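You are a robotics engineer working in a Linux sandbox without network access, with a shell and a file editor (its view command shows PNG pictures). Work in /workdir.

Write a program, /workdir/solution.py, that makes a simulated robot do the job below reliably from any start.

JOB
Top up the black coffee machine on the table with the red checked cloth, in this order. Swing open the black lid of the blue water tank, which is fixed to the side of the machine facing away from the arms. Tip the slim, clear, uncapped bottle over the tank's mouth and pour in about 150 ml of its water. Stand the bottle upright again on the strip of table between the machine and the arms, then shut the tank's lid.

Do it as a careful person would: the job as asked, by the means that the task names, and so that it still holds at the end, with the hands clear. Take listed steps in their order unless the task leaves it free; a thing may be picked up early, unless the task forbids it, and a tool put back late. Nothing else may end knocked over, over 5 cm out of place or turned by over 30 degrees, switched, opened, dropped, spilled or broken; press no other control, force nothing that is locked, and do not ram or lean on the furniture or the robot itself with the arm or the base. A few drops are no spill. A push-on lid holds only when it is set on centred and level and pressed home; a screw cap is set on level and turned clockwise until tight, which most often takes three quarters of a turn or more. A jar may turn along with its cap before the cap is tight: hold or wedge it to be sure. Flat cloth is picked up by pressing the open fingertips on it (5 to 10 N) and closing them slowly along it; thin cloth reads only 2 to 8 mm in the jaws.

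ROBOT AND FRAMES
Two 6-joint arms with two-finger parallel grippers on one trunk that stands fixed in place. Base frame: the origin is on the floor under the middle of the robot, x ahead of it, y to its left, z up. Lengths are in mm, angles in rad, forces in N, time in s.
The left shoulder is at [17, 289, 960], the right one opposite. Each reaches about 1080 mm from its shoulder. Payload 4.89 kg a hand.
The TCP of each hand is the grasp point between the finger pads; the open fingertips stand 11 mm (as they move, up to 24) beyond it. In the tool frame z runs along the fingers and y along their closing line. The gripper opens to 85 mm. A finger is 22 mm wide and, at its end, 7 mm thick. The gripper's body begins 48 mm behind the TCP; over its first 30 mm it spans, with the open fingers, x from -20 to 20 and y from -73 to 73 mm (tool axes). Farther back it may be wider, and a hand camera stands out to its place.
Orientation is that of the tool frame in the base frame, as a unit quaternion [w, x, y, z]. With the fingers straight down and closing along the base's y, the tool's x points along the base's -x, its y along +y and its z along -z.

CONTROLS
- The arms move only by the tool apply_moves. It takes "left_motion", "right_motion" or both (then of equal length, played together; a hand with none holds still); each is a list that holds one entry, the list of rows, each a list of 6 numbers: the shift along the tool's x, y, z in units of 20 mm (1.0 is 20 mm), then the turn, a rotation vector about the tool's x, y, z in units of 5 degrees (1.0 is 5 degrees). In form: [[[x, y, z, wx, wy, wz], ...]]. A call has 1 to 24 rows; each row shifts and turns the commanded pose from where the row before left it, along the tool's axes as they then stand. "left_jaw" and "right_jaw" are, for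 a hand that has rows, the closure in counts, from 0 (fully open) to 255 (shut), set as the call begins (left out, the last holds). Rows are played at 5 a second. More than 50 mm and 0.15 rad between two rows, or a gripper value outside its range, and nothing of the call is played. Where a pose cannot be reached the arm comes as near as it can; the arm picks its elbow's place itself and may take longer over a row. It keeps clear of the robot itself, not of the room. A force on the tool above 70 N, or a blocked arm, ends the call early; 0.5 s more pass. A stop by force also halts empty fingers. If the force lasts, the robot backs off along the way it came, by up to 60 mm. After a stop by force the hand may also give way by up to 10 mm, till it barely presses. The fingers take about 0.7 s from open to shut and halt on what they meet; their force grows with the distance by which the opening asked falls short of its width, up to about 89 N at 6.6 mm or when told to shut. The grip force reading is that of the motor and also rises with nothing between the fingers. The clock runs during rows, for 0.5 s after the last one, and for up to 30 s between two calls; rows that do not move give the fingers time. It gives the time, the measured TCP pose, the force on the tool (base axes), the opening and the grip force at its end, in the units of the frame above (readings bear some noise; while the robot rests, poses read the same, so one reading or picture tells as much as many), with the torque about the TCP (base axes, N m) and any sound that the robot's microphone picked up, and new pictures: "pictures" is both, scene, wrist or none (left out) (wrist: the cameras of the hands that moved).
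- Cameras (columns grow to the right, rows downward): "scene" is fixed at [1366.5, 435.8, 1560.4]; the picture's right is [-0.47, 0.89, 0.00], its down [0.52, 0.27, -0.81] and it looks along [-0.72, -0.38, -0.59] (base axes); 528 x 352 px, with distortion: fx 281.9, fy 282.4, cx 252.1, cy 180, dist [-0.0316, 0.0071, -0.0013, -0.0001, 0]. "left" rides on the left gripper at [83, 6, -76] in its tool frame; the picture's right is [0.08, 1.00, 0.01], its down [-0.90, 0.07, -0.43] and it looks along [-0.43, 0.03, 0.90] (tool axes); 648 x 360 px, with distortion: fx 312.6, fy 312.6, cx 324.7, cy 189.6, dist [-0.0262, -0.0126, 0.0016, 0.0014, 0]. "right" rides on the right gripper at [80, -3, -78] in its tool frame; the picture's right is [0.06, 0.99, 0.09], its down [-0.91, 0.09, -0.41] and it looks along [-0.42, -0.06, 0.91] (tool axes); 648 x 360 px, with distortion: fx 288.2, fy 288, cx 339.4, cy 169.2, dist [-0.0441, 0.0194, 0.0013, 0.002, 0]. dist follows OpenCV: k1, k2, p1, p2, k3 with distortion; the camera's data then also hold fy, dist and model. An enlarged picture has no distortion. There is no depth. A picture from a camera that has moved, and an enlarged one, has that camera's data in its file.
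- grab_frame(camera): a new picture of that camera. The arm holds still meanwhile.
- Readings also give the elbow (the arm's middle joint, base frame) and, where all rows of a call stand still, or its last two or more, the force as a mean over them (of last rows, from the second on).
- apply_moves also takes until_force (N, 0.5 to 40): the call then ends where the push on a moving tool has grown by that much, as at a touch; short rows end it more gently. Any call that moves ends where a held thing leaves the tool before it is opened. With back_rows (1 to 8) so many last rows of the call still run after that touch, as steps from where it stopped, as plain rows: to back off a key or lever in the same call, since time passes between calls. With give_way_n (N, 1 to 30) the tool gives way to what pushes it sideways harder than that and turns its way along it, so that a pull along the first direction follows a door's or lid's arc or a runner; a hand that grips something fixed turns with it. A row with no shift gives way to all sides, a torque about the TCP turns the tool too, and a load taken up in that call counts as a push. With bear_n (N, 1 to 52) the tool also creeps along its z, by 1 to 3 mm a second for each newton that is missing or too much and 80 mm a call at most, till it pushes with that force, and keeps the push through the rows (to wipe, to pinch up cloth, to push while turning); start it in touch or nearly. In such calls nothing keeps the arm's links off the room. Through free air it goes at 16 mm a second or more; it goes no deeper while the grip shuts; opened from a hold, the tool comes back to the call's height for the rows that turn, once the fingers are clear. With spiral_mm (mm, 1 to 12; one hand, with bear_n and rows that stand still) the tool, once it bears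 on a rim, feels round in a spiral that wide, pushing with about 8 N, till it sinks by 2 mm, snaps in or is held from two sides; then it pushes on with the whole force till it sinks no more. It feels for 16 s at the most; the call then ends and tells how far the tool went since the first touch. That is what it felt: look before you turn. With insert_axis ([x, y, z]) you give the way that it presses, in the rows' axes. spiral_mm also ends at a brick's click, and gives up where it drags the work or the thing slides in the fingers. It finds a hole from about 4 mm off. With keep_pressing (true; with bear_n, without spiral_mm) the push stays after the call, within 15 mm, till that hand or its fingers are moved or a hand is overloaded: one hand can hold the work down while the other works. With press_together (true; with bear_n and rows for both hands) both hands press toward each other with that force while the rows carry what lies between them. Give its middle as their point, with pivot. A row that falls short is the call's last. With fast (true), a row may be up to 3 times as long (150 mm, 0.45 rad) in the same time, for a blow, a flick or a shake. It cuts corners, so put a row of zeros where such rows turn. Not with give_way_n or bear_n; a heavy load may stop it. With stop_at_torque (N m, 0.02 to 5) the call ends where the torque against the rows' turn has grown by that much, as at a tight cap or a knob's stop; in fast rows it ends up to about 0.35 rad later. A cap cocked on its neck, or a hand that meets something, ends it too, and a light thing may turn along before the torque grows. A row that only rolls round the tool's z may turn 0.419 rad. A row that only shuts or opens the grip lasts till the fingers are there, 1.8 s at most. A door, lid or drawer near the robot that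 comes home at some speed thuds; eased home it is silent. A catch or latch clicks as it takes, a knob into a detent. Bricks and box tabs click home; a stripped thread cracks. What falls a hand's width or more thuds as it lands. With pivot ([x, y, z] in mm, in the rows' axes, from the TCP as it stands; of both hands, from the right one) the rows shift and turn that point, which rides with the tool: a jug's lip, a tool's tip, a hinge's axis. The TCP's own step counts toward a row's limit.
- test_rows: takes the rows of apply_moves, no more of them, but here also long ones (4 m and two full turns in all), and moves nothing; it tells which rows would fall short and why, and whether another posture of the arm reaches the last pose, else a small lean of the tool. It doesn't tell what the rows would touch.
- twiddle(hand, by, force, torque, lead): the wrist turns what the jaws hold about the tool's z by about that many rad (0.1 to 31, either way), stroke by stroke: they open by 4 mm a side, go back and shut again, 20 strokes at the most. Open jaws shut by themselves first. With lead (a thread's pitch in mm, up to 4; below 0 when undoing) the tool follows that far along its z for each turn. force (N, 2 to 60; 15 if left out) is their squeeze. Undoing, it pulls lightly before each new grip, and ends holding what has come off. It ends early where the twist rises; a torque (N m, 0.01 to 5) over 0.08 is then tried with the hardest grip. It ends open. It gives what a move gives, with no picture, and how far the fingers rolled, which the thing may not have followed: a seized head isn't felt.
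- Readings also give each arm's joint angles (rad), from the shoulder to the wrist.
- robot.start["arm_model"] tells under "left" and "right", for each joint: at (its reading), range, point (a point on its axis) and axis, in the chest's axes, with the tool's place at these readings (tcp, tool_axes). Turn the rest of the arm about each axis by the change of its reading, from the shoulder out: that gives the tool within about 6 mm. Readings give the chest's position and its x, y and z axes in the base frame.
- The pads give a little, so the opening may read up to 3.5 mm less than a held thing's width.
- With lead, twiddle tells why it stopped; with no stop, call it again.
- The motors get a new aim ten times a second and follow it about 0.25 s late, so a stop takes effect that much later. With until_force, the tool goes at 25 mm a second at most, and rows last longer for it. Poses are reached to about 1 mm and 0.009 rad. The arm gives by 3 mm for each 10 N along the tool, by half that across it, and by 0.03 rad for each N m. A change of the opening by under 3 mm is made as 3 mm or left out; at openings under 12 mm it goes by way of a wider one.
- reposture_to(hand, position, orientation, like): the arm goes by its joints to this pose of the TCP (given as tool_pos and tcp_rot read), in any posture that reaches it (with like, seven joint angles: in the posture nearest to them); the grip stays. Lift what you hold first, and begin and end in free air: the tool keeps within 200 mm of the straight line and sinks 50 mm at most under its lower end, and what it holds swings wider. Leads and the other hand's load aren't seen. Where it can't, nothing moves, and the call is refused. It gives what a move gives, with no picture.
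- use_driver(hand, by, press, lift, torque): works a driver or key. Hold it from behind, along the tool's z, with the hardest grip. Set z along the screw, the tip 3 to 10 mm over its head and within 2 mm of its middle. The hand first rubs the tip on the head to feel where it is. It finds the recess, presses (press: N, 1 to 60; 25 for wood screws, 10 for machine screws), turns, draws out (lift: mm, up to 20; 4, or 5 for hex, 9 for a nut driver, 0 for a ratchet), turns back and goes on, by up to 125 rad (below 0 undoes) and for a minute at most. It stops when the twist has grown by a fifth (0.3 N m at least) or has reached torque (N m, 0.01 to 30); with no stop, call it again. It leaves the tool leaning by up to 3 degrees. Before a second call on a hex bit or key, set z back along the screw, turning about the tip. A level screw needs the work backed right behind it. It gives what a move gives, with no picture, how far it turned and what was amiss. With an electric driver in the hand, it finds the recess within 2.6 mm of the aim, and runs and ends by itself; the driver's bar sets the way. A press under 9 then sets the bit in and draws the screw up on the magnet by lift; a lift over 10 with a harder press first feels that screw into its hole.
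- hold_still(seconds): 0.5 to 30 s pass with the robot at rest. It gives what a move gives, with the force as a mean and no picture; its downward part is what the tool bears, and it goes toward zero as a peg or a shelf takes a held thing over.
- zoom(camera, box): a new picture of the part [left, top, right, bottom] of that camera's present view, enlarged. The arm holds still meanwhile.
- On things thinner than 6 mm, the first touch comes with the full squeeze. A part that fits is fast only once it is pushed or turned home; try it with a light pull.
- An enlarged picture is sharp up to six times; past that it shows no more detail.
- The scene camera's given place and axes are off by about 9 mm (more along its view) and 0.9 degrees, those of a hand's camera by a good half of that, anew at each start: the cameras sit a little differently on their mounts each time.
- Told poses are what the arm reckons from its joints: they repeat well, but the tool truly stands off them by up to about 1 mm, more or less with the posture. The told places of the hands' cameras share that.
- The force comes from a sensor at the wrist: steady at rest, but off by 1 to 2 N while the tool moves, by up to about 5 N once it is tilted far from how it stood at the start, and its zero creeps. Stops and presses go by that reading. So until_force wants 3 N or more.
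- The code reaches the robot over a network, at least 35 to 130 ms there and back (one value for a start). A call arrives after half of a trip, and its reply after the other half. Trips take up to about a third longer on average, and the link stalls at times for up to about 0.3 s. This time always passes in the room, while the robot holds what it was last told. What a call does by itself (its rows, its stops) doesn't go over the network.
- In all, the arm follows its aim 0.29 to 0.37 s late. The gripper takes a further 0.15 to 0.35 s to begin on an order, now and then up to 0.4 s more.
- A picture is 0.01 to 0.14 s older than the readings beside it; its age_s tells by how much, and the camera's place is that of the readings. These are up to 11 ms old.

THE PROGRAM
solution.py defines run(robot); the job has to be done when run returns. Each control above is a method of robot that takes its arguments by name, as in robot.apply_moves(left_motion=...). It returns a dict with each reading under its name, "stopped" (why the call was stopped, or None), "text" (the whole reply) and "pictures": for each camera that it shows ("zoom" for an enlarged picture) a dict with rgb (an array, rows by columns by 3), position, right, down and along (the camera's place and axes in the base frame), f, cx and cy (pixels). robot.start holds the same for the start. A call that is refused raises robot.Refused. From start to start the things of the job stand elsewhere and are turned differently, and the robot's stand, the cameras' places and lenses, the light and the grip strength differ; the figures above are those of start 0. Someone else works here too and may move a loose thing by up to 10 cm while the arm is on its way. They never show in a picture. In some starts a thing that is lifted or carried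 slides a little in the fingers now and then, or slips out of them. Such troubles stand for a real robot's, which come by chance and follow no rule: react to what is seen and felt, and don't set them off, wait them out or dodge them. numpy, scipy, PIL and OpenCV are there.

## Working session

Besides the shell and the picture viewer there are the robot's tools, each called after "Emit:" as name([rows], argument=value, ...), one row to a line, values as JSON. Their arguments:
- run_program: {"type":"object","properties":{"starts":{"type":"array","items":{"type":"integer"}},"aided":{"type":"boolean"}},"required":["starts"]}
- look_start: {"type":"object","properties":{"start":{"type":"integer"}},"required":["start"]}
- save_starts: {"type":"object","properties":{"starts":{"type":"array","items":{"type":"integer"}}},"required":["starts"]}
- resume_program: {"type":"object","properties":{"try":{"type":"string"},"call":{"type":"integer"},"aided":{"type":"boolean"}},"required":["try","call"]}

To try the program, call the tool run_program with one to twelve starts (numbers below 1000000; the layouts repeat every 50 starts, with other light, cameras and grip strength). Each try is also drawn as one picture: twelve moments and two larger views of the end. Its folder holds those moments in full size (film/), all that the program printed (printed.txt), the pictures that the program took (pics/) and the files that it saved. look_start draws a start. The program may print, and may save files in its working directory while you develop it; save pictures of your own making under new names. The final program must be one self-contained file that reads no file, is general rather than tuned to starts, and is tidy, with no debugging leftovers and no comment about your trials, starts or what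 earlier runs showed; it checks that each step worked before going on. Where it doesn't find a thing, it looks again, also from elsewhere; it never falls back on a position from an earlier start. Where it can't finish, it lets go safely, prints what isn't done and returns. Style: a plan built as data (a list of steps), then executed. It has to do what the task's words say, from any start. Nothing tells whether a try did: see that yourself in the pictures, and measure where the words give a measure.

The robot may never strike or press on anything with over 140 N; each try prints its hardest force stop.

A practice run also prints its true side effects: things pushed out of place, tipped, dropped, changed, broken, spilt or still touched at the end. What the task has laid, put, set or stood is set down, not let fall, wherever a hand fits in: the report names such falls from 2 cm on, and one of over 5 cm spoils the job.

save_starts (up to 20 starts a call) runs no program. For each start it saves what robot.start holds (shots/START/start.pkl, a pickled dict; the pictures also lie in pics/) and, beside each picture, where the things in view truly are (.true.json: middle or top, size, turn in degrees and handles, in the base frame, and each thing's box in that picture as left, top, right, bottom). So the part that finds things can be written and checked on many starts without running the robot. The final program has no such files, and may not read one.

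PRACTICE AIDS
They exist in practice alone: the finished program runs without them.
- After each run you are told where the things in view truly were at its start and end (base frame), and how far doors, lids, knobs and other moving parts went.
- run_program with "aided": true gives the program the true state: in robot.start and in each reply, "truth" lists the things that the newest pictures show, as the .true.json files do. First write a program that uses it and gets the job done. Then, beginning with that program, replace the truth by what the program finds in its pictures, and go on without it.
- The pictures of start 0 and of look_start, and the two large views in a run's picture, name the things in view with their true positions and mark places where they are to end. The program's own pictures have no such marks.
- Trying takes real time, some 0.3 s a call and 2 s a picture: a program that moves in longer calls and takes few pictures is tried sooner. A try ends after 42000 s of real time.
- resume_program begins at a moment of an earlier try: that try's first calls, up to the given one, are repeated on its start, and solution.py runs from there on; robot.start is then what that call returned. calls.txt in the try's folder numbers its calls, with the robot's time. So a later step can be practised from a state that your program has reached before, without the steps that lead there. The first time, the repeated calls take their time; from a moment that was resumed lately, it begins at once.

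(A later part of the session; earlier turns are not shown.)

```bash
cd /workdir && cat src/p4_hands.py src/p5_choose.py
```

```text
# ---------------------------------------------------------------- driving the robot

ROW_UNITS = np.array([20.0] * 3 + [5 * DEG] * 3)
SHUT = 0.0
ABOVE_MIDDLE = 6 * DEG


class Hands:
    """The robot's controls in terms of poses."""

    def __init__(self, robot):
        self.robot = robot
        self.reading = robot.start
        self.aim = {hand: self.pose(hand) for hand in SIDES}

    def pose(self, hand):
        w, x, y, z = self.reading[hand + "_tcp_rot"]
        return make_pose(self.reading[hand + "_tool_pos"], Rotation.from_quat([x, y, z, w]).as_matrix())

    def joints(self, hand):
        return np.delete(np.array(self.reading[hand + "_joint angles"], float), 2)

    def width(self, hand):
        return self.reading[hand + "_width"]

    def force(self, hand, seconds=0.5):
        """The mean force on a hand at rest."""
        self.reading = self.robot.hold_still(seconds=seconds)
        return np.array(self.reading[hand + "_mean force"])

    def follow(self, hand, poses, **options):
        """Play one row for each pose; returns why the robot stopped early, or None."""
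        for part in np.array_split(poses, -(-len(poses) // 24)):
            rows = step_between(np.concatenate([[self.aim[hand]], part[:-1]]), part) / ROW_UNITS
            motion = {hand + "_motion": [rows.tolist()]}
            if "fall short" in self.robot.test_rows(**motion)["text"]:
                raise Failed(f"the {hand} arm cannot go the way that was planned")
            self.reading = self.robot.apply_moves(**motion, **options)
            stopped = self.reading["stopped"]
            if not stopped and "out of reach" in self.reading["text"]:
                stopped = "out of reach"
            self.aim[hand] = self.pose(hand) if stopped else part[-1]
            if stopped:
                return stopped
        return None

    def glide(self, hand, goals, mm=25.0, rad=0.08, **options):
        """Go straight from goal to goal, by at most mm and rad a row."""
        corners = [self.aim[hand], *goals]
        poses = np.concatenate([straight(a, b, mm, rad) for a, b in zip(corners, corners[1:])])
        return self.follow(hand, poses, **options)

    def swing(self, hand, waypoints, pace=1.0):
        """Go from waypoint to waypoint by the joints, easing in and out of every call."""
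        self.aim[hand] = self.pose(hand)
        for a, b in zip(waypoints, waypoints[1:]):
            fine = tool_pose(hand, np.linspace(a, b, 400))
            steps = step_between(fine[:-1], fine[1:])
            effort = np.maximum(np.linalg.norm(steps[:, :3], axis=1) / 38, np.linalg.norm(steps[:, 3:], axis=1) / 0.115)
            effort = np.r_[0, np.cumsum(np.maximum(effort, np.abs(b - a).max() / 399 / 0.13))] / pace
            calls = int(effort[-1] / 21) + 1
            count = int(effort[-1] / calls) + 3
            speed = np.tile(np.minimum(np.minimum(np.arange(count) + 1, count - np.arange(count)), 3), calls)
            share = np.interp(np.cumsum(speed) / speed.sum() * effort[-1], effort, np.linspace(0, 1, 400))
            for poses in np.split(tool_pose(hand, a + share[:, None] * (b - a)), calls):
                stopped = self.follow(hand, poses)
                if stopped or np.linalg.norm(step_between(self.pose(hand), poses[-1])[:3]) > 12:
                    raise Failed(f"the {hand} arm did not get through: {stopped or 'it is off its way'}")

    def look(self, camera):
        self.reading = self.robot.hold_still(seconds=0.5)
        return self.robot.grab_frame(camera=camera)["pictures"][camera]

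    def look_closer(self, camera, span):
        """An enlarged picture that spans this angle, about the place where subjects are put."""
        first = self.robot.start["pictures"][camera]
        size = np.array(first["rgb"].shape[1::-1])
        half = size / 2 * min(span * first["f"] / size[1], 1)
        middle = np.clip([first["cx"], first["cy"] - first["f"] * np.tan(ABOVE_MIDDLE)], half, size - half)
        box = np.r_[middle - half, middle + half].round().astype(int).tolist()
        self.reading = self.robot.hold_still(seconds=0.5)
        return self.robot.zoom(camera=camera, box=box)["pictures"]["zoom"]

    def set_jaw(self, hand, width):
        counts = int(np.clip(round(255 * (1 - width / OPEN)), 0, 255))
        self.reading = self.robot.apply_moves(**{hand + "_motion": [[[0.0] * 6] * 3], hand + "_jaw": counts})


# ---------------------------------------------------------------- choosing how to do each step

def best_of(rate, ranges, count=4000, rounds=7, brood=200, hints=(), first_spread=0.1):
    """A random search that narrows in on the choice of the highest merit; returns both."""
    low, high = np.array(ranges, float).T
    choices = np.vstack([RNG.uniform(low, high, (count, len(low))), *hints])
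    merit = np.concatenate([rate(part) for part in np.array_split(choices, count // 2000 + 1)])
    for spread in first_spread * 0.7 ** np.arange(rounds):
        best = np.argsort(-merit)[:brood // 10]
        parents, one, other = choices[RNG.choice(best, (3, brood))]
        noise = spread * (high - low) * RNG.normal(size=parents.shape)
        fresh = np.clip(parents + noise + (one - other) * RNG.uniform(-0.7, 0.7, (brood, 1)).clip(0), low, high)
        choices, merit = np.vstack([choices[best], fresh]), np.r_[merit[best], rate(fresh)]
    return merit.max(), choices[merit.argmax()]


def blend(*shares):
    """One merit from several margins, each given as a share of what would be ample; below 0 if one is lacking."""
    shares = np.clip(np.broadcast_arrays(*shares), -3, 1)
    least = shares.min(0)
    return np.where(least > 0, least * (0.7 + 0.3 * shares.mean(0)), np.minimum(shares, 0).sum(0))


FINGERTIPS = np.vstack([grid(np.linspace(-11, 11, 7), [-7.5, 0, 7.5], np.linspace(-12, 24, 13)),
                        grid([-7, 0, 7], [-12.5, 12.5], np.linspace(-12, 12, 9))])
LID_LEAD = 3 * DEG
BACK_OFF = shift(0, 0, -40.0)


def lid_half_thickness(points):
    """Half the thickness of the lid's plate or handle above points of the lid frame."""
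    x, y = points[..., 0], points[..., 1]
    dx, dy = np.abs(x - HANDLE_MIDDLE[0]) - HANDLE_HALF + 8, y - HANDLE_MIDDLE[1] + 8
    off_bar = np.hypot(np.maximum(dx, 0), np.maximum(dy, 0)) + np.minimum(np.maximum(dx, dy), 0) - 8
    half = np.where((np.abs(off_bar) < HANDLE_RADIUS) & (y > 0),
                    np.sqrt(np.abs(HANDLE_RADIUS ** 2 - off_bar ** 2)), -np.inf)
    x0, x1, y0, y1, z0, z1 = LID_BOXES[0]
    return np.where((x > x0) & (x < x1) & (y > y0) & (y < y1), (z1 - z0) / 2, half)


def lid_touches(styles, side, angles):
    """Poses in the lid frame at which shut fingertips touch the handle from below (side -1) or above (1).

    A style is: the place along the handle, the fingers' bearing in the lid's plane, their dip
    through that plane with the lid shut and with it open, and their roll.
    """
    along, bearing, dip_shut, dip_open, roll = styles.T[..., None]
    dip = dip_shut + (dip_open - dip_shut) * np.clip(angles / LID_OPEN, 0, 1)
    poses = (shift(*HANDLE_MIDDLE) @ shift(along, 2.5, 0) @ turn(2, -bearing) @ turn(0, np.pi / 2 + dip)
             @ turn(2, roll) @ shift(0, 0, -6.0))
    points = carry(poses, FINGERTIPS)
    poses[..., 2, 3] += side * (lid_half_thickness(points) - side * (points[..., 2] - HANDLE_MIDDLE[2])).max(-1)
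    return poses


@dataclass
class Stroke:
    """A way to push the lid along its arc."""
    merit: float
    style: np.ndarray
    hand: str
    side: int

    def poses(self, machine, angles):
        angles = np.atleast_1d(angles)
        return machine @ turn(0, angles) @ lid_touches(self.style[None], self.side, angles)[0]


def choose_stroke(room, hand, side):
    """The roomiest way to lift the lid by its handle (side -1) or to press it shut (side 1)."""
    room = replace(room, lid_angles=())
    angles = np.linspace(-LID_LEAD * (side < 0), LID_OPEN + LID_LEAD * (side > 0), 7)
    body = hand_balls(SHUT, pads=False)
    tips = np.pad(FINGERTIPS[FINGERTIPS[:, 2] > 23], ((0, 0), (0, 1)))

    def rate(styles):
        touches = lid_touches(styles, side, angles)
        paths = room.machine @ turn(0, angles) @ touches
        paths = np.concatenate([paths[:, :1] @ BACK_OFF, paths, paths[:, -1:] @ BACK_OFF], 1)
        _, slack, gap = room.rate(hand, paths, body)
        lid_gap = box_gap(place_balls(touches, body), LID_BOXES).min(-1)
        tip_gap = box_gap(place_balls(turn(0, angles) @ touches, tips), MACHINE_BOXES + [TANK_BOX]).min(-1)
        askew = 0.5 * styles[:, 2] ** 2 + 0.3 * styles[:, 3] ** 2 + 0.1 * np.sin(2 * styles[:, 4]) ** 2
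        return blend(slack / 0.2, gap / 18, lid_gap / 9, tip_gap / 7) * (1 - askew)

    ranges = [(-34, 34), (-100 * DEG, 100 * DEG), (-10 * DEG, 35 * DEG), (-45 * DEG, 35 * DEG), (-2.4, 3.9)]
    return Stroke(*best_of(rate, ranges), hand, side)


STAND_OFF = shift(0, 0, -85.0)
LIFT = shift(0, 0, 65.0)
HELD_WIDTH = 2 * BOTTLE_RADIUS
TILTS = np.array([CARRY_TILT, 62 * DEG, 78 * DEG, 90 * DEG, MOST_TILT])


def bottle_gap(balls):
    """Least gap between a bottle and balls of its frame."""
    out, up = np.hypot(balls[..., 0], balls[..., 1])[..., None], balls[..., 2, None]
    heights = np.linspace(0, BOTTLE_HEIGHT, 40)
    apart = np.hypot(np.maximum(out - np.interp(heights, *BOTTLE_SHAPE.T), 0), up - heights)
    return (apart.min(-1) - balls[..., 3]).min(-1)


def side_grips():
    """Tool poses in the bottle frame that hold its body from the side and touch it with the pads alone."""
    height, pitch, roll = grid([75, 105], np.array([5, 13, 19, 25]) * DEG, [0, np.pi]).T
    grips = shift(0, 0, height) @ turn(1, np.pi / 2 + pitch) @ turn(2, roll)
    return grips[bottle_gap(place_balls(grips, hand_balls(HELD_WIDTH, pads=False))) > 2.5]


def laden_balls(grip):
    """Balls that cover a hand and the bottle in it."""
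    return np.vstack([hand_balls(HELD_WIDTH), place_balls(np.linalg.inv(grip), BOTTLE_BALLS)])


def tipped(styles, tilts):
    """Poses in the machine frame of a bottle tipped over the tank, with its lip just above the mouth.

    A style is: the bearing toward which it pours, the lip's place along the tank, the bottle's
    spin about its own axis, and extra height.
    """
    bearing, along, spin, extra = styles.T[..., None]
    rise = 18 + extra + BOTTLE_HEIGHT * np.maximum(np.cos(tilts), 0) + (BOTTLE_RADIUS - NECK_RADIUS) * np.sin(tilts)
    return (shift(*MOUTH) @ shift(along, 0, rise) @ turn(2, bearing) @ shift(-18, 0, 0) @ turn(1, tilts)
            @ shift(-NECK_RADIUS, 0, -BOTTLE_HEIGHT) @ turn(2, spin))


def choose_tipping(room, hand, grip, near, hints=()):
    """The roomiest style of pouring with this grip, not far from the joint angles near."""
    def rate(styles):
        joints, slack, gap = room.rate(hand, room.machine @ tipped(styles, TILTS) @ grip, laden_balls(grip))
        way = np.linalg.norm(np.nan_to_num(joints[:, 0] - near) * JOINT_WEIGHTS, axis=1)
        return blend(slack / 0.3, gap / 14) * (1 - 0.06 * way - styles[:, 3] / 200 - np.abs(styles[:, 1]) / 300)

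    return best_of(rate, [(-200 * DEG, 20 * DEG), (-22, 22), (-130 * DEG, 130 * DEG), (0, 25)], 500, 4, 60, hints)


def choose_stances(room, hand, grip, spots, step):
    """For each spot, the roomiest side from which to take or leave the bottle.

    Returns the merits, the bottle's spins and the joint angles with the bottle lifted.
    """
    spins = np.arange(0, 2 * np.pi, step)
    poses = (room.standing(spots.T)[:, None] @ turn(2, spins) @ grip).reshape(-1, 4, 4)
    joints, slack, gap = room.rate(hand, np.stack([poses @ STAND_OFF, poses, LIFT @ poses], 1), hand_balls(OPEN))
    merit = blend(slack / 0.25, gap / 25).reshape(len(spots), -1)
    best = np.argmax(merit + 0.1 * ndimage.gaussian_filter1d(merit.clip(0), 0.3 / step, mode="wrap"), 1)
    rows = np.arange(len(spots))
    return merit[rows, best], spins[best], joints[rows * len(spins) + best, -1]


def on_strip(spots):
    """Whether a bottle at these spots stands wholly on the strip."""
    middle, half = np.add(STRIP[0::2], STRIP[1::2]) / 2, np.subtract(STRIP[1::2], STRIP[0::2]) / 2
    return np.all(np.abs(spots - middle) <= half - BOTTLE_RADIUS, axis=-1)


def free_spots(room):
    """Spots of the table with room for the bottle, those along the strip's middle among them."""
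    spots = grid(np.arange(-195, 216, 25), np.mean(STRIP[2:]) + np.r_[-22, 0:401:40])
    return spots[room.elbow_room(spots) > BOTTLE_RADIUS + 3]


def choose_spot(room, hand, grip, wanted):
    """The free spot nearest to the wanted one at which this grip has room to leave the bottle."""
    spots = free_spots(room)
    spots = spots[choose_stances(room, hand, grip, spots, 3 * DEG)[0] > 0]
    if not len(spots):
        raise Failed(f"the {hand} hand has no room to leave the bottle")
    return spots[np.argmin(np.linalg.norm(spots - wanted, axis=1) + 500 * (on_strip(wanted) & ~on_strip(spots)))]


@dataclass
class Leg:
    """One hand's turn with the bottle: it takes it, pours if tipping is given, and leaves it at the spot."""
    hand: str
    grip: np.ndarray
    spot: np.ndarray
    tipping: np.ndarray = None


def choose_legs(room, with_pour):
    """The roomiest way of the bottle onto the strip, by way of the tank if asked.

    Where no one hand reaches everything, the hands pass the bottle on by standing it on the table.
    """
    spots = np.vstack([room.bottle, free_spots(room)])
    room = replace(room, bottle=None)
    holds = list(itertools.product(SIDES, side_grips()))
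    merits, _, joints = map(np.array, zip(*(choose_stances(room, *hold, spots, 9 * DEG) for hold in holds)))

    def cost(merit):
        return 1 / np.maximum(merit, 1e-6)

    reach = cost(merits)
    crowding = cost(np.minimum((room.elbow_room(spots) - BOTTLE_RADIUS) / 25, 1))
    way = np.linalg.norm(np.nan_to_num(joints[:, :, None] - joints[:, None]) * JOINT_WEIGHTS, axis=-1)
    moving = reach[:, :, None] + reach[:, None] + crowding + 0.1 * way
    pouring, tippings = np.full_like(moving, 1e7), {}
    for k in range(len(holds) * with_pour):
        merit, tippings[k] = choose_tipping(room, *holds[k], joints[k, 0])
        pouring[k] = moving[k] + 2 * cost(merit)
    count = len(spots)
    graph = np.block([[moving.min(0), pouring.min(0)], [np.zeros((count, count)), moving.min(0)]])
    total, before = dijkstra(graph, indices=0 if with_pour else count, return_predecessors=True)
    node = count + np.argmin(total[count:] + 1e6 * ~on_strip(spots))
    if total[node] > 1e3 or not on_strip(spots[node - count]):
        raise Failed("the hands have no room to handle the bottle")
    legs = []
    while before[node] >= 0:
        pours, a, b = before[node] < count <= node, before[node] % count, node % count
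        k = (pouring if pours else moving)[:, a, b].argmin()
        legs.insert(0, Leg(*holds[k], spots[b], tippings[k] if pours else None))
        node = before[node]
    return legs


PARKED = np.array([-0.7, -0.25, 1.3, 1.0, 1.57, 0.0])


@dataclass
class Subject:
    """Something to look at: its middle's pose and its points in the machine frame, and where to see it from."""
    middle: np.ndarray
    points: np.ndarray
    slants: tuple
    distances: tuple


def bottle_subject(pose, slants, distances):
    points = carry(pose, grid([-25, 25], [-25, 25], [10, 50, 100, 180]))
    return Subject(pose @ shift(0, 0, BOTTLE_HEIGHT / 2), points, slants, distances)


def choose_view(room, hand, eye, subject, near, before):
    """Joint angles, not far from near, at which a hand's camera has the subject in clear view.

    eye is the camera's pose in the tool frame; the view is to differ from the views before.
    """
    def cameras(choices):
        bearing, slant, distance, roll = choices.T
        return (subject.middle @ turn(2, bearing) @ turn(1, np.pi - slant) @ turn(2, roll + bearing)
                @ shift(0, 0, -distance) @ turn(0, -ABOVE_MIDDLE))

    def rate(choices):
        poses = cameras(choices)
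        joints, slack, gap = room.rate(hand, (room.machine @ poses @ np.linalg.inv(eye))[:, None], hand_balls(OPEN))
        eyes = poses[:, None, :3, 3]
        against_tank = hidden(subject.points, 3 * subject.points - 2 * eyes, [TANK_BOX])
        clear = 1 - np.maximum(room.hides(eyes, subject.points), 0.15 * against_tank).mean(1)
        way = np.linalg.norm(np.nan_to_num(joints[:, 0] - near) * JOINT_WEIGHTS, axis=1)
        steps = [step_between(view.pose, room.machine @ poses) for view in before]
        novelty = [np.hypot(step[:, 3], step[:, 4]) / (28 * DEG) for step in steps]
        novelty += [np.abs(step[:, 5]) / (50 * DEG) for step in steps]
        return blend(slack / 0.25, gap / 60, *novelty) * (0.02 + clear ** 2) * (1 - 0.06 * way)

    merit, choice = best_of(rate, [(-np.pi, np.pi), subject.slants, subject.distances, (-np.pi, np.pi)], 1900, 3, 100)
    if merit <= 0:
        raise Failed(f"the {hand} hand has no place to look from")
    return solve_arm(hand, room.machine @ cameras(choice) @ np.linalg.inv(eye))
```

```bash
cd /workdir && cat src/p6_see.py src/p7_bottle.py
```

```text
# ---------------------------------------------------------------- pictures

FAINT_EDGE, CHANCE_EDGES = 0.1, 0.1


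class View:
    """One picture. Its camera's pose is the told one, put right by the camera's entry in mounts."""

    def __init__(self, camera, picture, mounts):
        self.camera, self.mounts = camera, mounts
        self.rgb = np.asarray(picture["rgb"], np.float32)
        axes = np.column_stack([picture["right"], picture["down"], picture["along"]])
        self.told = make_pose(picture["position"], Rotation.from_matrix(axes).as_matrix())
        self.focus = np.array([picture["f"], picture.get("fy") or picture["f"]])
        self.centre = np.array([picture["cx"], picture["cy"]])
        self.dist = np.zeros(5) if picture.get("dist") is None else np.asarray(picture["dist"])
        self.redness = (self.rgb[..., 0] - self.rgb[..., 1]) / (self.rgb[..., 0] + self.rgb[..., 1] + 30)
        self.green = self.rgb[..., 1].copy()
        tone = cv2.GaussianBlur(np.sqrt(self.rgb + 10), (0, 0), 1.0)
        down, right = np.gradient(tone, axis=(0, 1))
        slope = right + 1j * down
        edges = -(slope ** 2).sum(-1) / ((np.abs(slope) ** 2).sum(-1) + FAINT_EDGE ** 2)
        self.edges = np.dstack([edges.real, edges.imag])

    @property
    def pose(self):
        return self.told @ twist(self.mounts[self.camera])

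    def pixels(self, points):
        """Where points of the base frame appear; NaN if they lie behind or far beside the camera."""
        x, y, z = np.moveaxis(carry(np.linalg.inv(self.pose), points), -1, 0)
        z = np.where(z > 0.45 * np.hypot(x, y), z, np.nan)
        x, y = x / z, y / z
        k1, k2, p1, p2, k3 = self.dist
        r = x * x + y * y
        gain = 1 + r * (k1 + r * (k2 + r * k3))
        bent = [x * gain + 2 * p1 * x * y + p2 * (r + 2 * x * x), y * gain + 2 * p2 * x * y + p1 * (r + 2 * y * y)]
        return np.stack(bent, -1) * self.focus + self.centre

    def along_edges(self, points, tangents):
        """For points of curves: near 1 where an edge of the picture runs along the curve, NaN out of view."""
        pixels = self.pixels(points)
        x, y = np.moveaxis(self.pixels(points + tangents) - pixels, -1, 0)
        edge_x, edge_y = np.moveaxis(sample(self.edges, pixels), -1, 0)
        strength = np.hypot(edge_x, edge_y) + 1e-9
        agreement = (edge_x * (x * x - y * y) + edge_y * 2 * x * y) / (strength * (x * x + y * y) + 1e-12)
        return strength * np.maximum(agreement, 0) ** 8


def sample(image, pixels):
    """The image's values at pixels, NaN outside it."""
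    flat = np.nan_to_num(pixels, nan=-9).reshape(len(pixels), -1, 2).astype(np.float32)
    values = cv2.remap(image, flat, None, cv2.INTER_LINEAR, borderMode=cv2.BORDER_CONSTANT, borderValue=(np.nan,) * 4)
    return values.reshape(pixels.shape[:-1] + image.shape[2:])


# ---------------------------------------------------------------- finding the table and the machine

CHECK = np.array([39.5, 38.5])
CLOTH = shift(5.2, -124.6, TABLE_Z) @ np.diag([*CHECK, 1, 1])
CELL = 12
USUAL_TABLE = shift(600, 0, 720)
MOUNT_DOUBT = np.array([4.0, 4.0, 6.0, 0.45 * DEG, 0.45 * DEG, 0.45 * DEG])


def floor_plan(frame, reach, step):
    """A square of points in a frame's x-y plane, indexed by x and y."""
    line = np.arange(-reach + step / 2, reach, step)
    return carry(frame, np.stack([*np.meshgrid(line, line, indexing="ij"), np.zeros((len(line),) * 2)], -1))


def read_checks(view, machine, reach=10):
    """For points of the table's plane (machine frame): the checks' two waves, and whether they show clean."""
    points = floor_plan(CLOTH, reach, 1 / CELL)
    redness = sample(view.redness, view.pixels(carry(machine, points)))
    shown = ndimage.minimum_filter(np.isfinite(redness), CELL + 1, mode="constant")
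    redness = np.nan_to_num(redness).astype(float)
    window = np.r_[0.5, np.ones(CELL - 1), 0.5] / CELL

    def mean(values):
        return cv2.sepFilter2D(values, -1, window, window)

    phase = 2 * np.pi * carry(np.linalg.inv(CLOTH), points)[..., :2]
    waves = mean(redness[..., None] * np.cos(phase)) + 1j * mean(redness[..., None] * np.sin(phase))
    power = np.abs(waves).prod(-1)
    clean = shown & (4 * power > 0.72 * (mean(redness ** 2) - mean(redness) ** 2)) & (power > 0.03 ** 2)
    if clean.any():
        clean &= power > 0.35 * np.median(power[clean])
    return points, waves, clean, shown


def on_table(points, margin):
    low, high = np.add(TABLE_TOP[0::2], margin), np.subtract(TABLE_TOP[1::2], margin)
    return np.all((points[..., :2] > low) & (points[..., :2] < high), -1)


def in_sight(eye, points, margin=15.0):
    """Whether points of the table's plane lie on its top and clear of the machine, as seen from eye."""
    boxes = np.array(MACHINE_BOXES + [TANK_BOX]) + margin / 2 * np.array([-1, 1, -1, 1, -1, 0])
    return on_table(points, margin) & ~hidden(eye, points, boxes)


def sight_weights(clean, shown):
    """How much each point speaks for lying on the cloth and in sight."""
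    return np.where(clean, 1.0, -0.5 * shown)


def spot_machine(views):
    """The machine's rough pose, from the run of the checks and from where they show; None if they don't."""
    pitch, bins = 4.0, 1024
    frequency = np.add.outer(*np.outer([1, 1j], np.fft.fftshift(np.fft.fftfreq(bins, pitch))[1:]))
    guesses = []
    for view in views:
        redness = np.nan_to_num(sample(view.redness, view.pixels(floor_plan(USUAL_TABLE, 700, pitch))))
        spectrum = np.abs(np.fft.fftshift(np.fft.fft2(redness, (bins, bins))))[1:, 1:]
        spectrum *= np.rot90(spectrum) * (np.abs(np.abs(frequency) * CHECK.mean() - 1) < 0.2)
        peak, eye = frequency.flat[spectrum.argmax()], view.pose[2, 3]
        guesses.append((spectrum.max(), np.angle(peak), eye - (eye - USUAL_TABLE[2, 3]) * abs(peak) * CHECK.mean()))
    _, yaw, height = max(guesses)
    frame = shift(*USUAL_TABLE[:2, 3], height) @ turn(2, yaw) @ np.linalg.inv(MAP_MIDDLE)
    readings = [[part[::CELL // 2, ::CELL // 2] for part in read_checks(view, frame, 18)] for view in views]
    bare = np.vstack([points[clean] for points, _, clean, _ in readings])
    if len(bare) < 60:
        return None
    middle = np.percentile(bare, [2, 98], axis=0).mean(0)

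    def placed(choices):
        x, y, quarters = choices.T
        return shift(*middle) @ shift(x, y, 0) @ turn(2, np.floor(quarters) * np.pi / 2) @ np.linalg.inv(MAP_MIDDLE)

    def rate(choices):
        back, merit = np.linalg.inv(placed(choices)).astype(np.float32), 0
        for view, (points, _, clean, shown) in zip(views, readings):
            near = shown & (np.abs(points - middle).max(-1) < 370)
            marks = np.vstack([carry(np.linalg.inv(frame), view.pose[:3, 3]), points[near]]).astype(np.float32)
            marks = carry(back, marks)
            merit = merit + in_sight(marks[:, :1], marks[:, 1:]) @ sight_weights(clean, shown)[near]
        return merit / len(bare)

    found = [best_of(rate, [(-110, 110), (-110, 110), (k, k)], 100, 4, 30) for k in range(4)]
    return frame @ placed(max(found, key=lambda pair: pair[0])[1])


def match_checks(view, machine):
    """Points of the cloth (machine frame) and the pixels at which they show."""
    points, waves, clean, shown = (part[::CELL // 2, ::CELL // 2] for part in read_checks(view, machine))
    if clean.sum() < 20:
        return np.zeros((0, 3)), np.zeros((0, 2))
    eye, mean = carry(np.linalg.inv(machine), view.pose[:3, 3]), waves[clean].mean(0)
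    slips = np.pad((np.angle(mean) / (2 * np.pi) + grid([-1, 0, 1], [-1, 0, 1])) * CHECK, ((0, 0), (0, 1)))[:, None]
    sighted = in_sight(eye - slips, points[shown] - slips)
    best = np.argmax(sighted @ sight_weights(clean, shown)[shown] - (slips ** 2).sum((1, 2)) / 12 ** 2)
    clean[shown] &= sighted[best]
    warp = np.pad(np.angle(waves[clean] / mean) / (2 * np.pi) * CHECK, ((0, 0), (0, 1)))
    return points[clean] - slips[best] - warp, view.pixels(carry(machine, points[clean]))


def fit_machine(views, machine):
    """The machine's pose that fits the checks in all views; the cameras' mounts are put right on the way.

    Also returns how far the checks are off in the worst view, in pixels.
    """
    mounts = views[0].mounts

    def misses(guess):
        mounts.update(zip(mounts, guess[4:].reshape(-1, 6) * MOUNT_DOUBT))
        pose = machine @ shift(*guess[:3]) @ turn(2, guess[3] * DEG)
        return [np.nan_to_num(view.pixels(carry(pose, points)) - pixels) for view, (points, pixels) in matches]

    def costs(guess):
        return np.r_[np.vstack(misses(guess)).ravel() / 0.3, guess[4:] * 0.5]

    for _ in range(3):
        matches = [(view, match_checks(view, machine)) for view in views]
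        if not any(len(points) for _, (points, _) in matches):
            raise Failed("the cloth's checks do not show clearly")
        guess = np.r_[np.zeros(4), (np.array(list(mounts.values())) / MOUNT_DOUBT).ravel()]
        guess = optimize.least_squares(costs, guess, loss="soft_l1", max_nfev=30).x
        worst = max(np.median(np.hypot(*miss.T)) for miss in misses(guess) if len(miss))
        machine = machine @ shift(*guess[:3]) @ turn(2, guess[3] * DEG)
    return machine, worst


def map_clutter(views, machine, bottle):
    """For each cell of the table's map, the distance to the nearest part of the top not seen bare."""
    cells = floor_plan(MAP_MIDDLE, MAP_REACH, MAP_STEP)
    pattern = -np.clip(2 * np.cos(2 * np.pi * carry(np.linalg.inv(CLOTH), cells)[..., :2]), -1, 1).sum(-1)
    mean = partial(ndimage.gaussian_filter, sigma=1.7)

    def spread(a, b):
        return mean(a * b) - mean(a) * mean(b)

    bare = ~on_table(cells, 20) | (np.linalg.norm(cells[..., :2] - bottle, axis=-1) < BOTTLE_RADIUS + 15)
    for view in views:
        tone = np.log(sample(view.rgb.sum(-1), view.pixels(carry(machine, cells))) + 40).astype(float)
        bare |= spread(tone, pattern) > 0.9 * np.sqrt(spread(pattern, pattern) * (spread(tone, tone) + 1e-3))
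    return ndimage.distance_transform_edt(~ndimage.binary_opening(~bare)) * MAP_STEP


# ---------------------------------------------------------------- finding the bottle and its water

def radial(bearings):
    return np.stack([np.cos(bearings), np.sin(bearings), np.zeros_like(bearings)], -1)


def outline(eyes):
    """Points, tangents and outward directions of the bottle's outline from each eye, in the bottle frame."""
    x, y, z = eyes.T[..., None]
    bearing, away = np.arctan2(y, x), np.hypot(x, y)
    heights = np.arange(13, BOTTLE_HEIGHT, 5.0)
    radii = np.interp(heights, *BOTTLE_SHAPE.T)
    slopes = np.interp(heights + 1, *BOTTLE_SHAPE.T) - radii
    with np.errstate(invalid="ignore"):
        aside = np.arccos((radii - slopes * (heights - z)) * np.cos(FACET / 2) / away)
    parts = []
    for side in -1, 1:
        outward = radial(np.round((bearing + side * aside) / FACET) * FACET)
        parts.append([outward * radii[:, None] + heights[:, None] * Z, outward * slopes[:, None] + Z, outward])
    rim, foot = np.linspace(-2.9, 2.9, 14), np.linspace(-1.1, 1.1, 14)
    from_above = away * np.cos(foot) - BOTTLE_RADIUS < 0.75 * z
    for arc, corner in (rim, BOTTLE_SHAPE[-1] - 0.7), (foot, BOTTLE_SHAPE[from_above.astype(int)]):
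        outward = radial(bearing + arc)
        parts.append([outward * 0.98 * corner[..., 1:] + corner[..., :1] * Z, np.cross(outward, Z), outward])
    return np.concatenate(parts, 2)


def outline_match(view, poses, machine):
    """How well a bottle at each of the poses fits a view: its outline has edges, and its haze pales what is behind."""
    points, tangents, outward = outline((np.linalg.inv(poses) @ view.pose)[:, :3, 3])
    inside, outside = (view.pixels(carry(poses, points + side * outward)) for side in (-3.5, 1))
    within, without = sample(view.green, inside), sample(view.green, outside)
    haze = np.clip(4 * (within - without) / (within + without + 10), -1, 1)
    vivid = np.clip((sample(view.redness, inside) - 0.22) / 0.12, 0, 1) + np.clip((45 - within) / 25, 0, 1)
    points, tangents = carry(poses, points), tangents @ np.swapaxes(poses[:, :3, :3], 1, 2)
    match = view.along_edges(points, tangents) - CHANCE_EDGES + 0.35 * haze - vivid
    back = np.linalg.inv(machine)
    match[hidden(carry(back, view.pose[:3, 3]), carry(back, points), MACHINE_BOXES[:1])] = 0
    return np.nan_to_num(match).mean(1)


def spot_bottle(room, views, around, reach):
    """How surely each view shows the bottle standing, at the likeliest spot within reach of another, and that spot."""
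    def matches(choices):
        poses = room.standing(choices.T) @ turn(2, choices[:, 2] if choices.shape[1] > 2 else 0)
        return np.array([outline_match(view, poses, room.machine) for view in views])

    def rate(choices):
        return matches(choices).mean(0) + 0.06 * np.exp(-((choices[:, :2] - around) ** 2).sum(1) / 12 ** 2)

    _, rough = best_of(rate, np.add.outer(around, [-reach, reach]), reach ** 2 // 5, 2, 200, [around], 2 / reach)
    _, choice = best_of(rate, [*np.add.outer(rough, [-5, 5]), (0, FACET)], 400, 5, 100)
    return matches(choice[None])[:, 0], choice[:2]


def see_grip(room, hand, sightings, grip):
    """By which grip near the given one a hand holds the bottle, from pairs of a view and that hand's pose.

    Returns the merit, the grip and the bottle's pose as each view sees it: the other hand's
    camera may see it a little aside, and it alone shows a slide along the bottle's axis.
    """
    def grips(slides):
        x, y, z, pitch, yaw, _ = slides.T
        return shift(*grip[:3, 3]) @ shift(x, y, z) @ turn(1, pitch) @ turn(0, yaw) @ shift(*-grip[:3, 3]) @ grip

    def placed(slides):
        for view, tool in sightings:
            poses = tool @ np.linalg.inv(grips(slides))
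            if view.camera != hand:
                poses[:, :3, 3] += slides[:, 5:] * np.cross(poses[:, :3, 2], view.pose[:3, 2])
            yield view, poses

    def rate(slides):
        match = np.mean([outline_match(view, poses, room.machine) for view, poses in placed(slides)], 0)
        return match - 0.01 * np.linalg.norm(slides / [6, 2, 12, 5 * DEG, 1 * DEG, 4], axis=1)

    watched = any(view.camera != hand for view, _ in sightings)
    reach = np.array([22, 2, 28 * watched, 15 * DEG, 1 * DEG, 5])
    found = [best_of(rate, share * np.c_[-reach, reach], 3000, 12, 300, [np.zeros(6)], 0.12) for share in (1, 0.4)]
    merit, slide = max(found, key=lambda pair: pair[0])
    slides = slide + np.outer(np.arange(-12, 12, 0.25), np.eye(6)[2]) * watched
    slides = slides[[ndimage.gaussian_filter1d(rate(slides), 9).argmax()]]
    return merit, grips(slides)[0], [poses[0] for _, poses in placed(slides)]


BORE = np.array([[2.5, 31.0], [9.5, 36.2], [130, 36.2], [175, 17.0], [195, 17.0]])
SLICES = np.arange(BORE[0, 0] + 0.25, BOTTLE_HEIGHT, 0.5)


def water_volume(tilt, levels):
    """What a bottle at this tilt holds up to levels above the middle of its foot."""
    radii = np.interp(SLICES, *BORE.T)
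    share = np.clip(np.subtract.outer(levels, SLICES * np.cos(tilt)) / (radii * max(np.sin(tilt), 0.01)), -1, 1)
    return (np.arccos(-share) + share * np.sqrt(1 - share ** 2)) @ radii ** 2 * 0.5 / 1000


def inner_wall():
    """Points evenly strewn over the bottle's inner wall and floor, and the normals there."""
    count = 150000
    heights, floor = RNG.uniform(BORE[0, 0] - BORE[0, 1] / 2, BORE[3, 0], count), BORE[0, 0]
    outward = turn(2, RNG.uniform(0, 2 * np.pi, count))[:, :3, 0]
    radii = np.interp(heights, *BORE.T) * np.sqrt(1 - np.maximum(floor - heights, 0) * 2 / BORE[0, 1])
    slopes = np.interp(heights + 0.5, *BORE.T) - np.interp(heights - 0.5, *BORE.T)
    normals = np.where((heights < floor)[:, None], Z, outward - slopes[:, None] * Z)
    return outward * radii[:, None] + np.maximum(heights, floor)[:, None] * Z, normals


VOLUMES = np.arange(4.0, 450.0)


def water_match(view, pose):
    """For each of the VOLUMES, how well the line where so much water meets the wall fits the view."""
    points, normals = inner_wall()
    points, tangents = carry(pose, points), np.cross(normals @ pose[:3, :3].T, Z)
    match = view.along_edges(points.reshape(500, -1, 3), tangents.reshape(500, -1, 3)).ravel()
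    levels = np.arange(-40, 140, 0.25)
    bins = np.searchsorted(levels + 0.125, points[:, 2] - pose[2, 3])
    weights = np.linalg.norm(tangents, axis=1)
    total, length = (ndimage.gaussian_filter1d(np.bincount(bins, values, len(levels))[:len(levels)], 1.5)
                     for values in (np.nan_to_num(match - CHANCE_EDGES) * weights, weights))
    return np.interp(VOLUMES, water_volume(np.arccos(min(pose[2, 2], 1)), levels), total / (length + 30))


# ---------------------------------------------------------------- pouring by measure

AMOUNT, NEAR_ENOUGH, LARGEST_SPLASH = 150.0, 7.0, 60.0
GAUGE_TILTS = CARRY_TILT + np.array([0, 7, 14]) * DEG
SPLASH_TILTS = np.linspace(72 * DEG, MOST_TILT, 61)
ROW_TIME, WEIR_FLOW = 0.2, 0.63
WATER_SEEN = 0.04


def splash_course(tilt, rows):
    """The tilts, row by row, that tip the bottle, hold it for so many rows and tip it back."""
    ramp = tilt - np.array([12, 9, 6, 3]) * DEG
    return np.r_[ramp, np.full(rows, tilt), ramp[::-1]]


def outflow(volume, course):
    """How much of the volume runs over the bottle's lip, as over a weir, in a course of tilts."""
    levels, left = np.arange(-90, 110, 2.0), volume
    for tilt in course:
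        lip = max(BORE[-2:] @ [np.cos(tilt), -np.sin(tilt)])
        head = np.interp(left, water_volume(tilt, levels), levels) - lip
        left -= ROW_TIME * WEIR_FLOW * max(head, 0) ** 1.5
    return volume - left


class Measure:
    """Keeps count of the water that has left the bottle, and doses the next splash."""

    def __init__(self):
        self.fillings = self.flows = None
        self.poured = self.before = self.tilt = self.extra_tilt = 0.0

    def read(self, matches):
        """Take in each camera's water_match; each camera is compared with its own sight of the first filling."""
        if self.fillings is None:
            rough = VOLUMES[ndimage.gaussian_filter1d(matches.mean(0), 8).argmax()]
            matches = ndimage.gaussian_filter1d(matches, 5) - ((VOLUMES - rough) / 40) ** 4
            if matches.max(1).mean() < WATER_SEEN:
                raise Failed("the water in the bottle does not show")
            self.fillings = VOLUMES[matches.argmax(1)]
            return
        amounts = np.arange(-10, self.fillings.min())
        match = np.mean([np.interp(filling - amounts, VOLUMES, ndimage.gaussian_filter1d(match, 5))
                         for filling, match in zip(self.fillings, matches)], 0)
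        best = np.argmax(match - 0.0005 * np.abs(amounts - self.poured))
        if match[best] < WATER_SEEN:
            raise Failed("the water in the bottle does not show")
        self.poured = amounts[best]

    def next_splash(self):
        """The course of tilts for the next part of the amount, put right by how the last one came out."""
        if self.flows is not None:
            error = self.tilt - np.interp(max(self.poured - self.before, 1), self.flows, SPLASH_TILTS)
            self.extra_tilt += 0.7 * np.clip(error, -2.5 * DEG, 2.5 * DEG)
        missing = AMOUNT - self.poured
        amount = min(missing, 6 + 0.7 * missing, LARGEST_SPLASH)
        rows = int(np.clip(amount / 3.5, 4, 16))
        self.flows = [outflow(self.fillings.mean() - self.poured, splash_course(tilt, rows)) for tilt in SPLASH_TILTS]
        self.tilt = np.interp(amount, self.flows, SPLASH_TILTS)
        self.before, self.poured = self.poured, self.poured + amount
        return splash_course(min(self.tilt + self.extra_tilt, MOST_TILT), rows)
```

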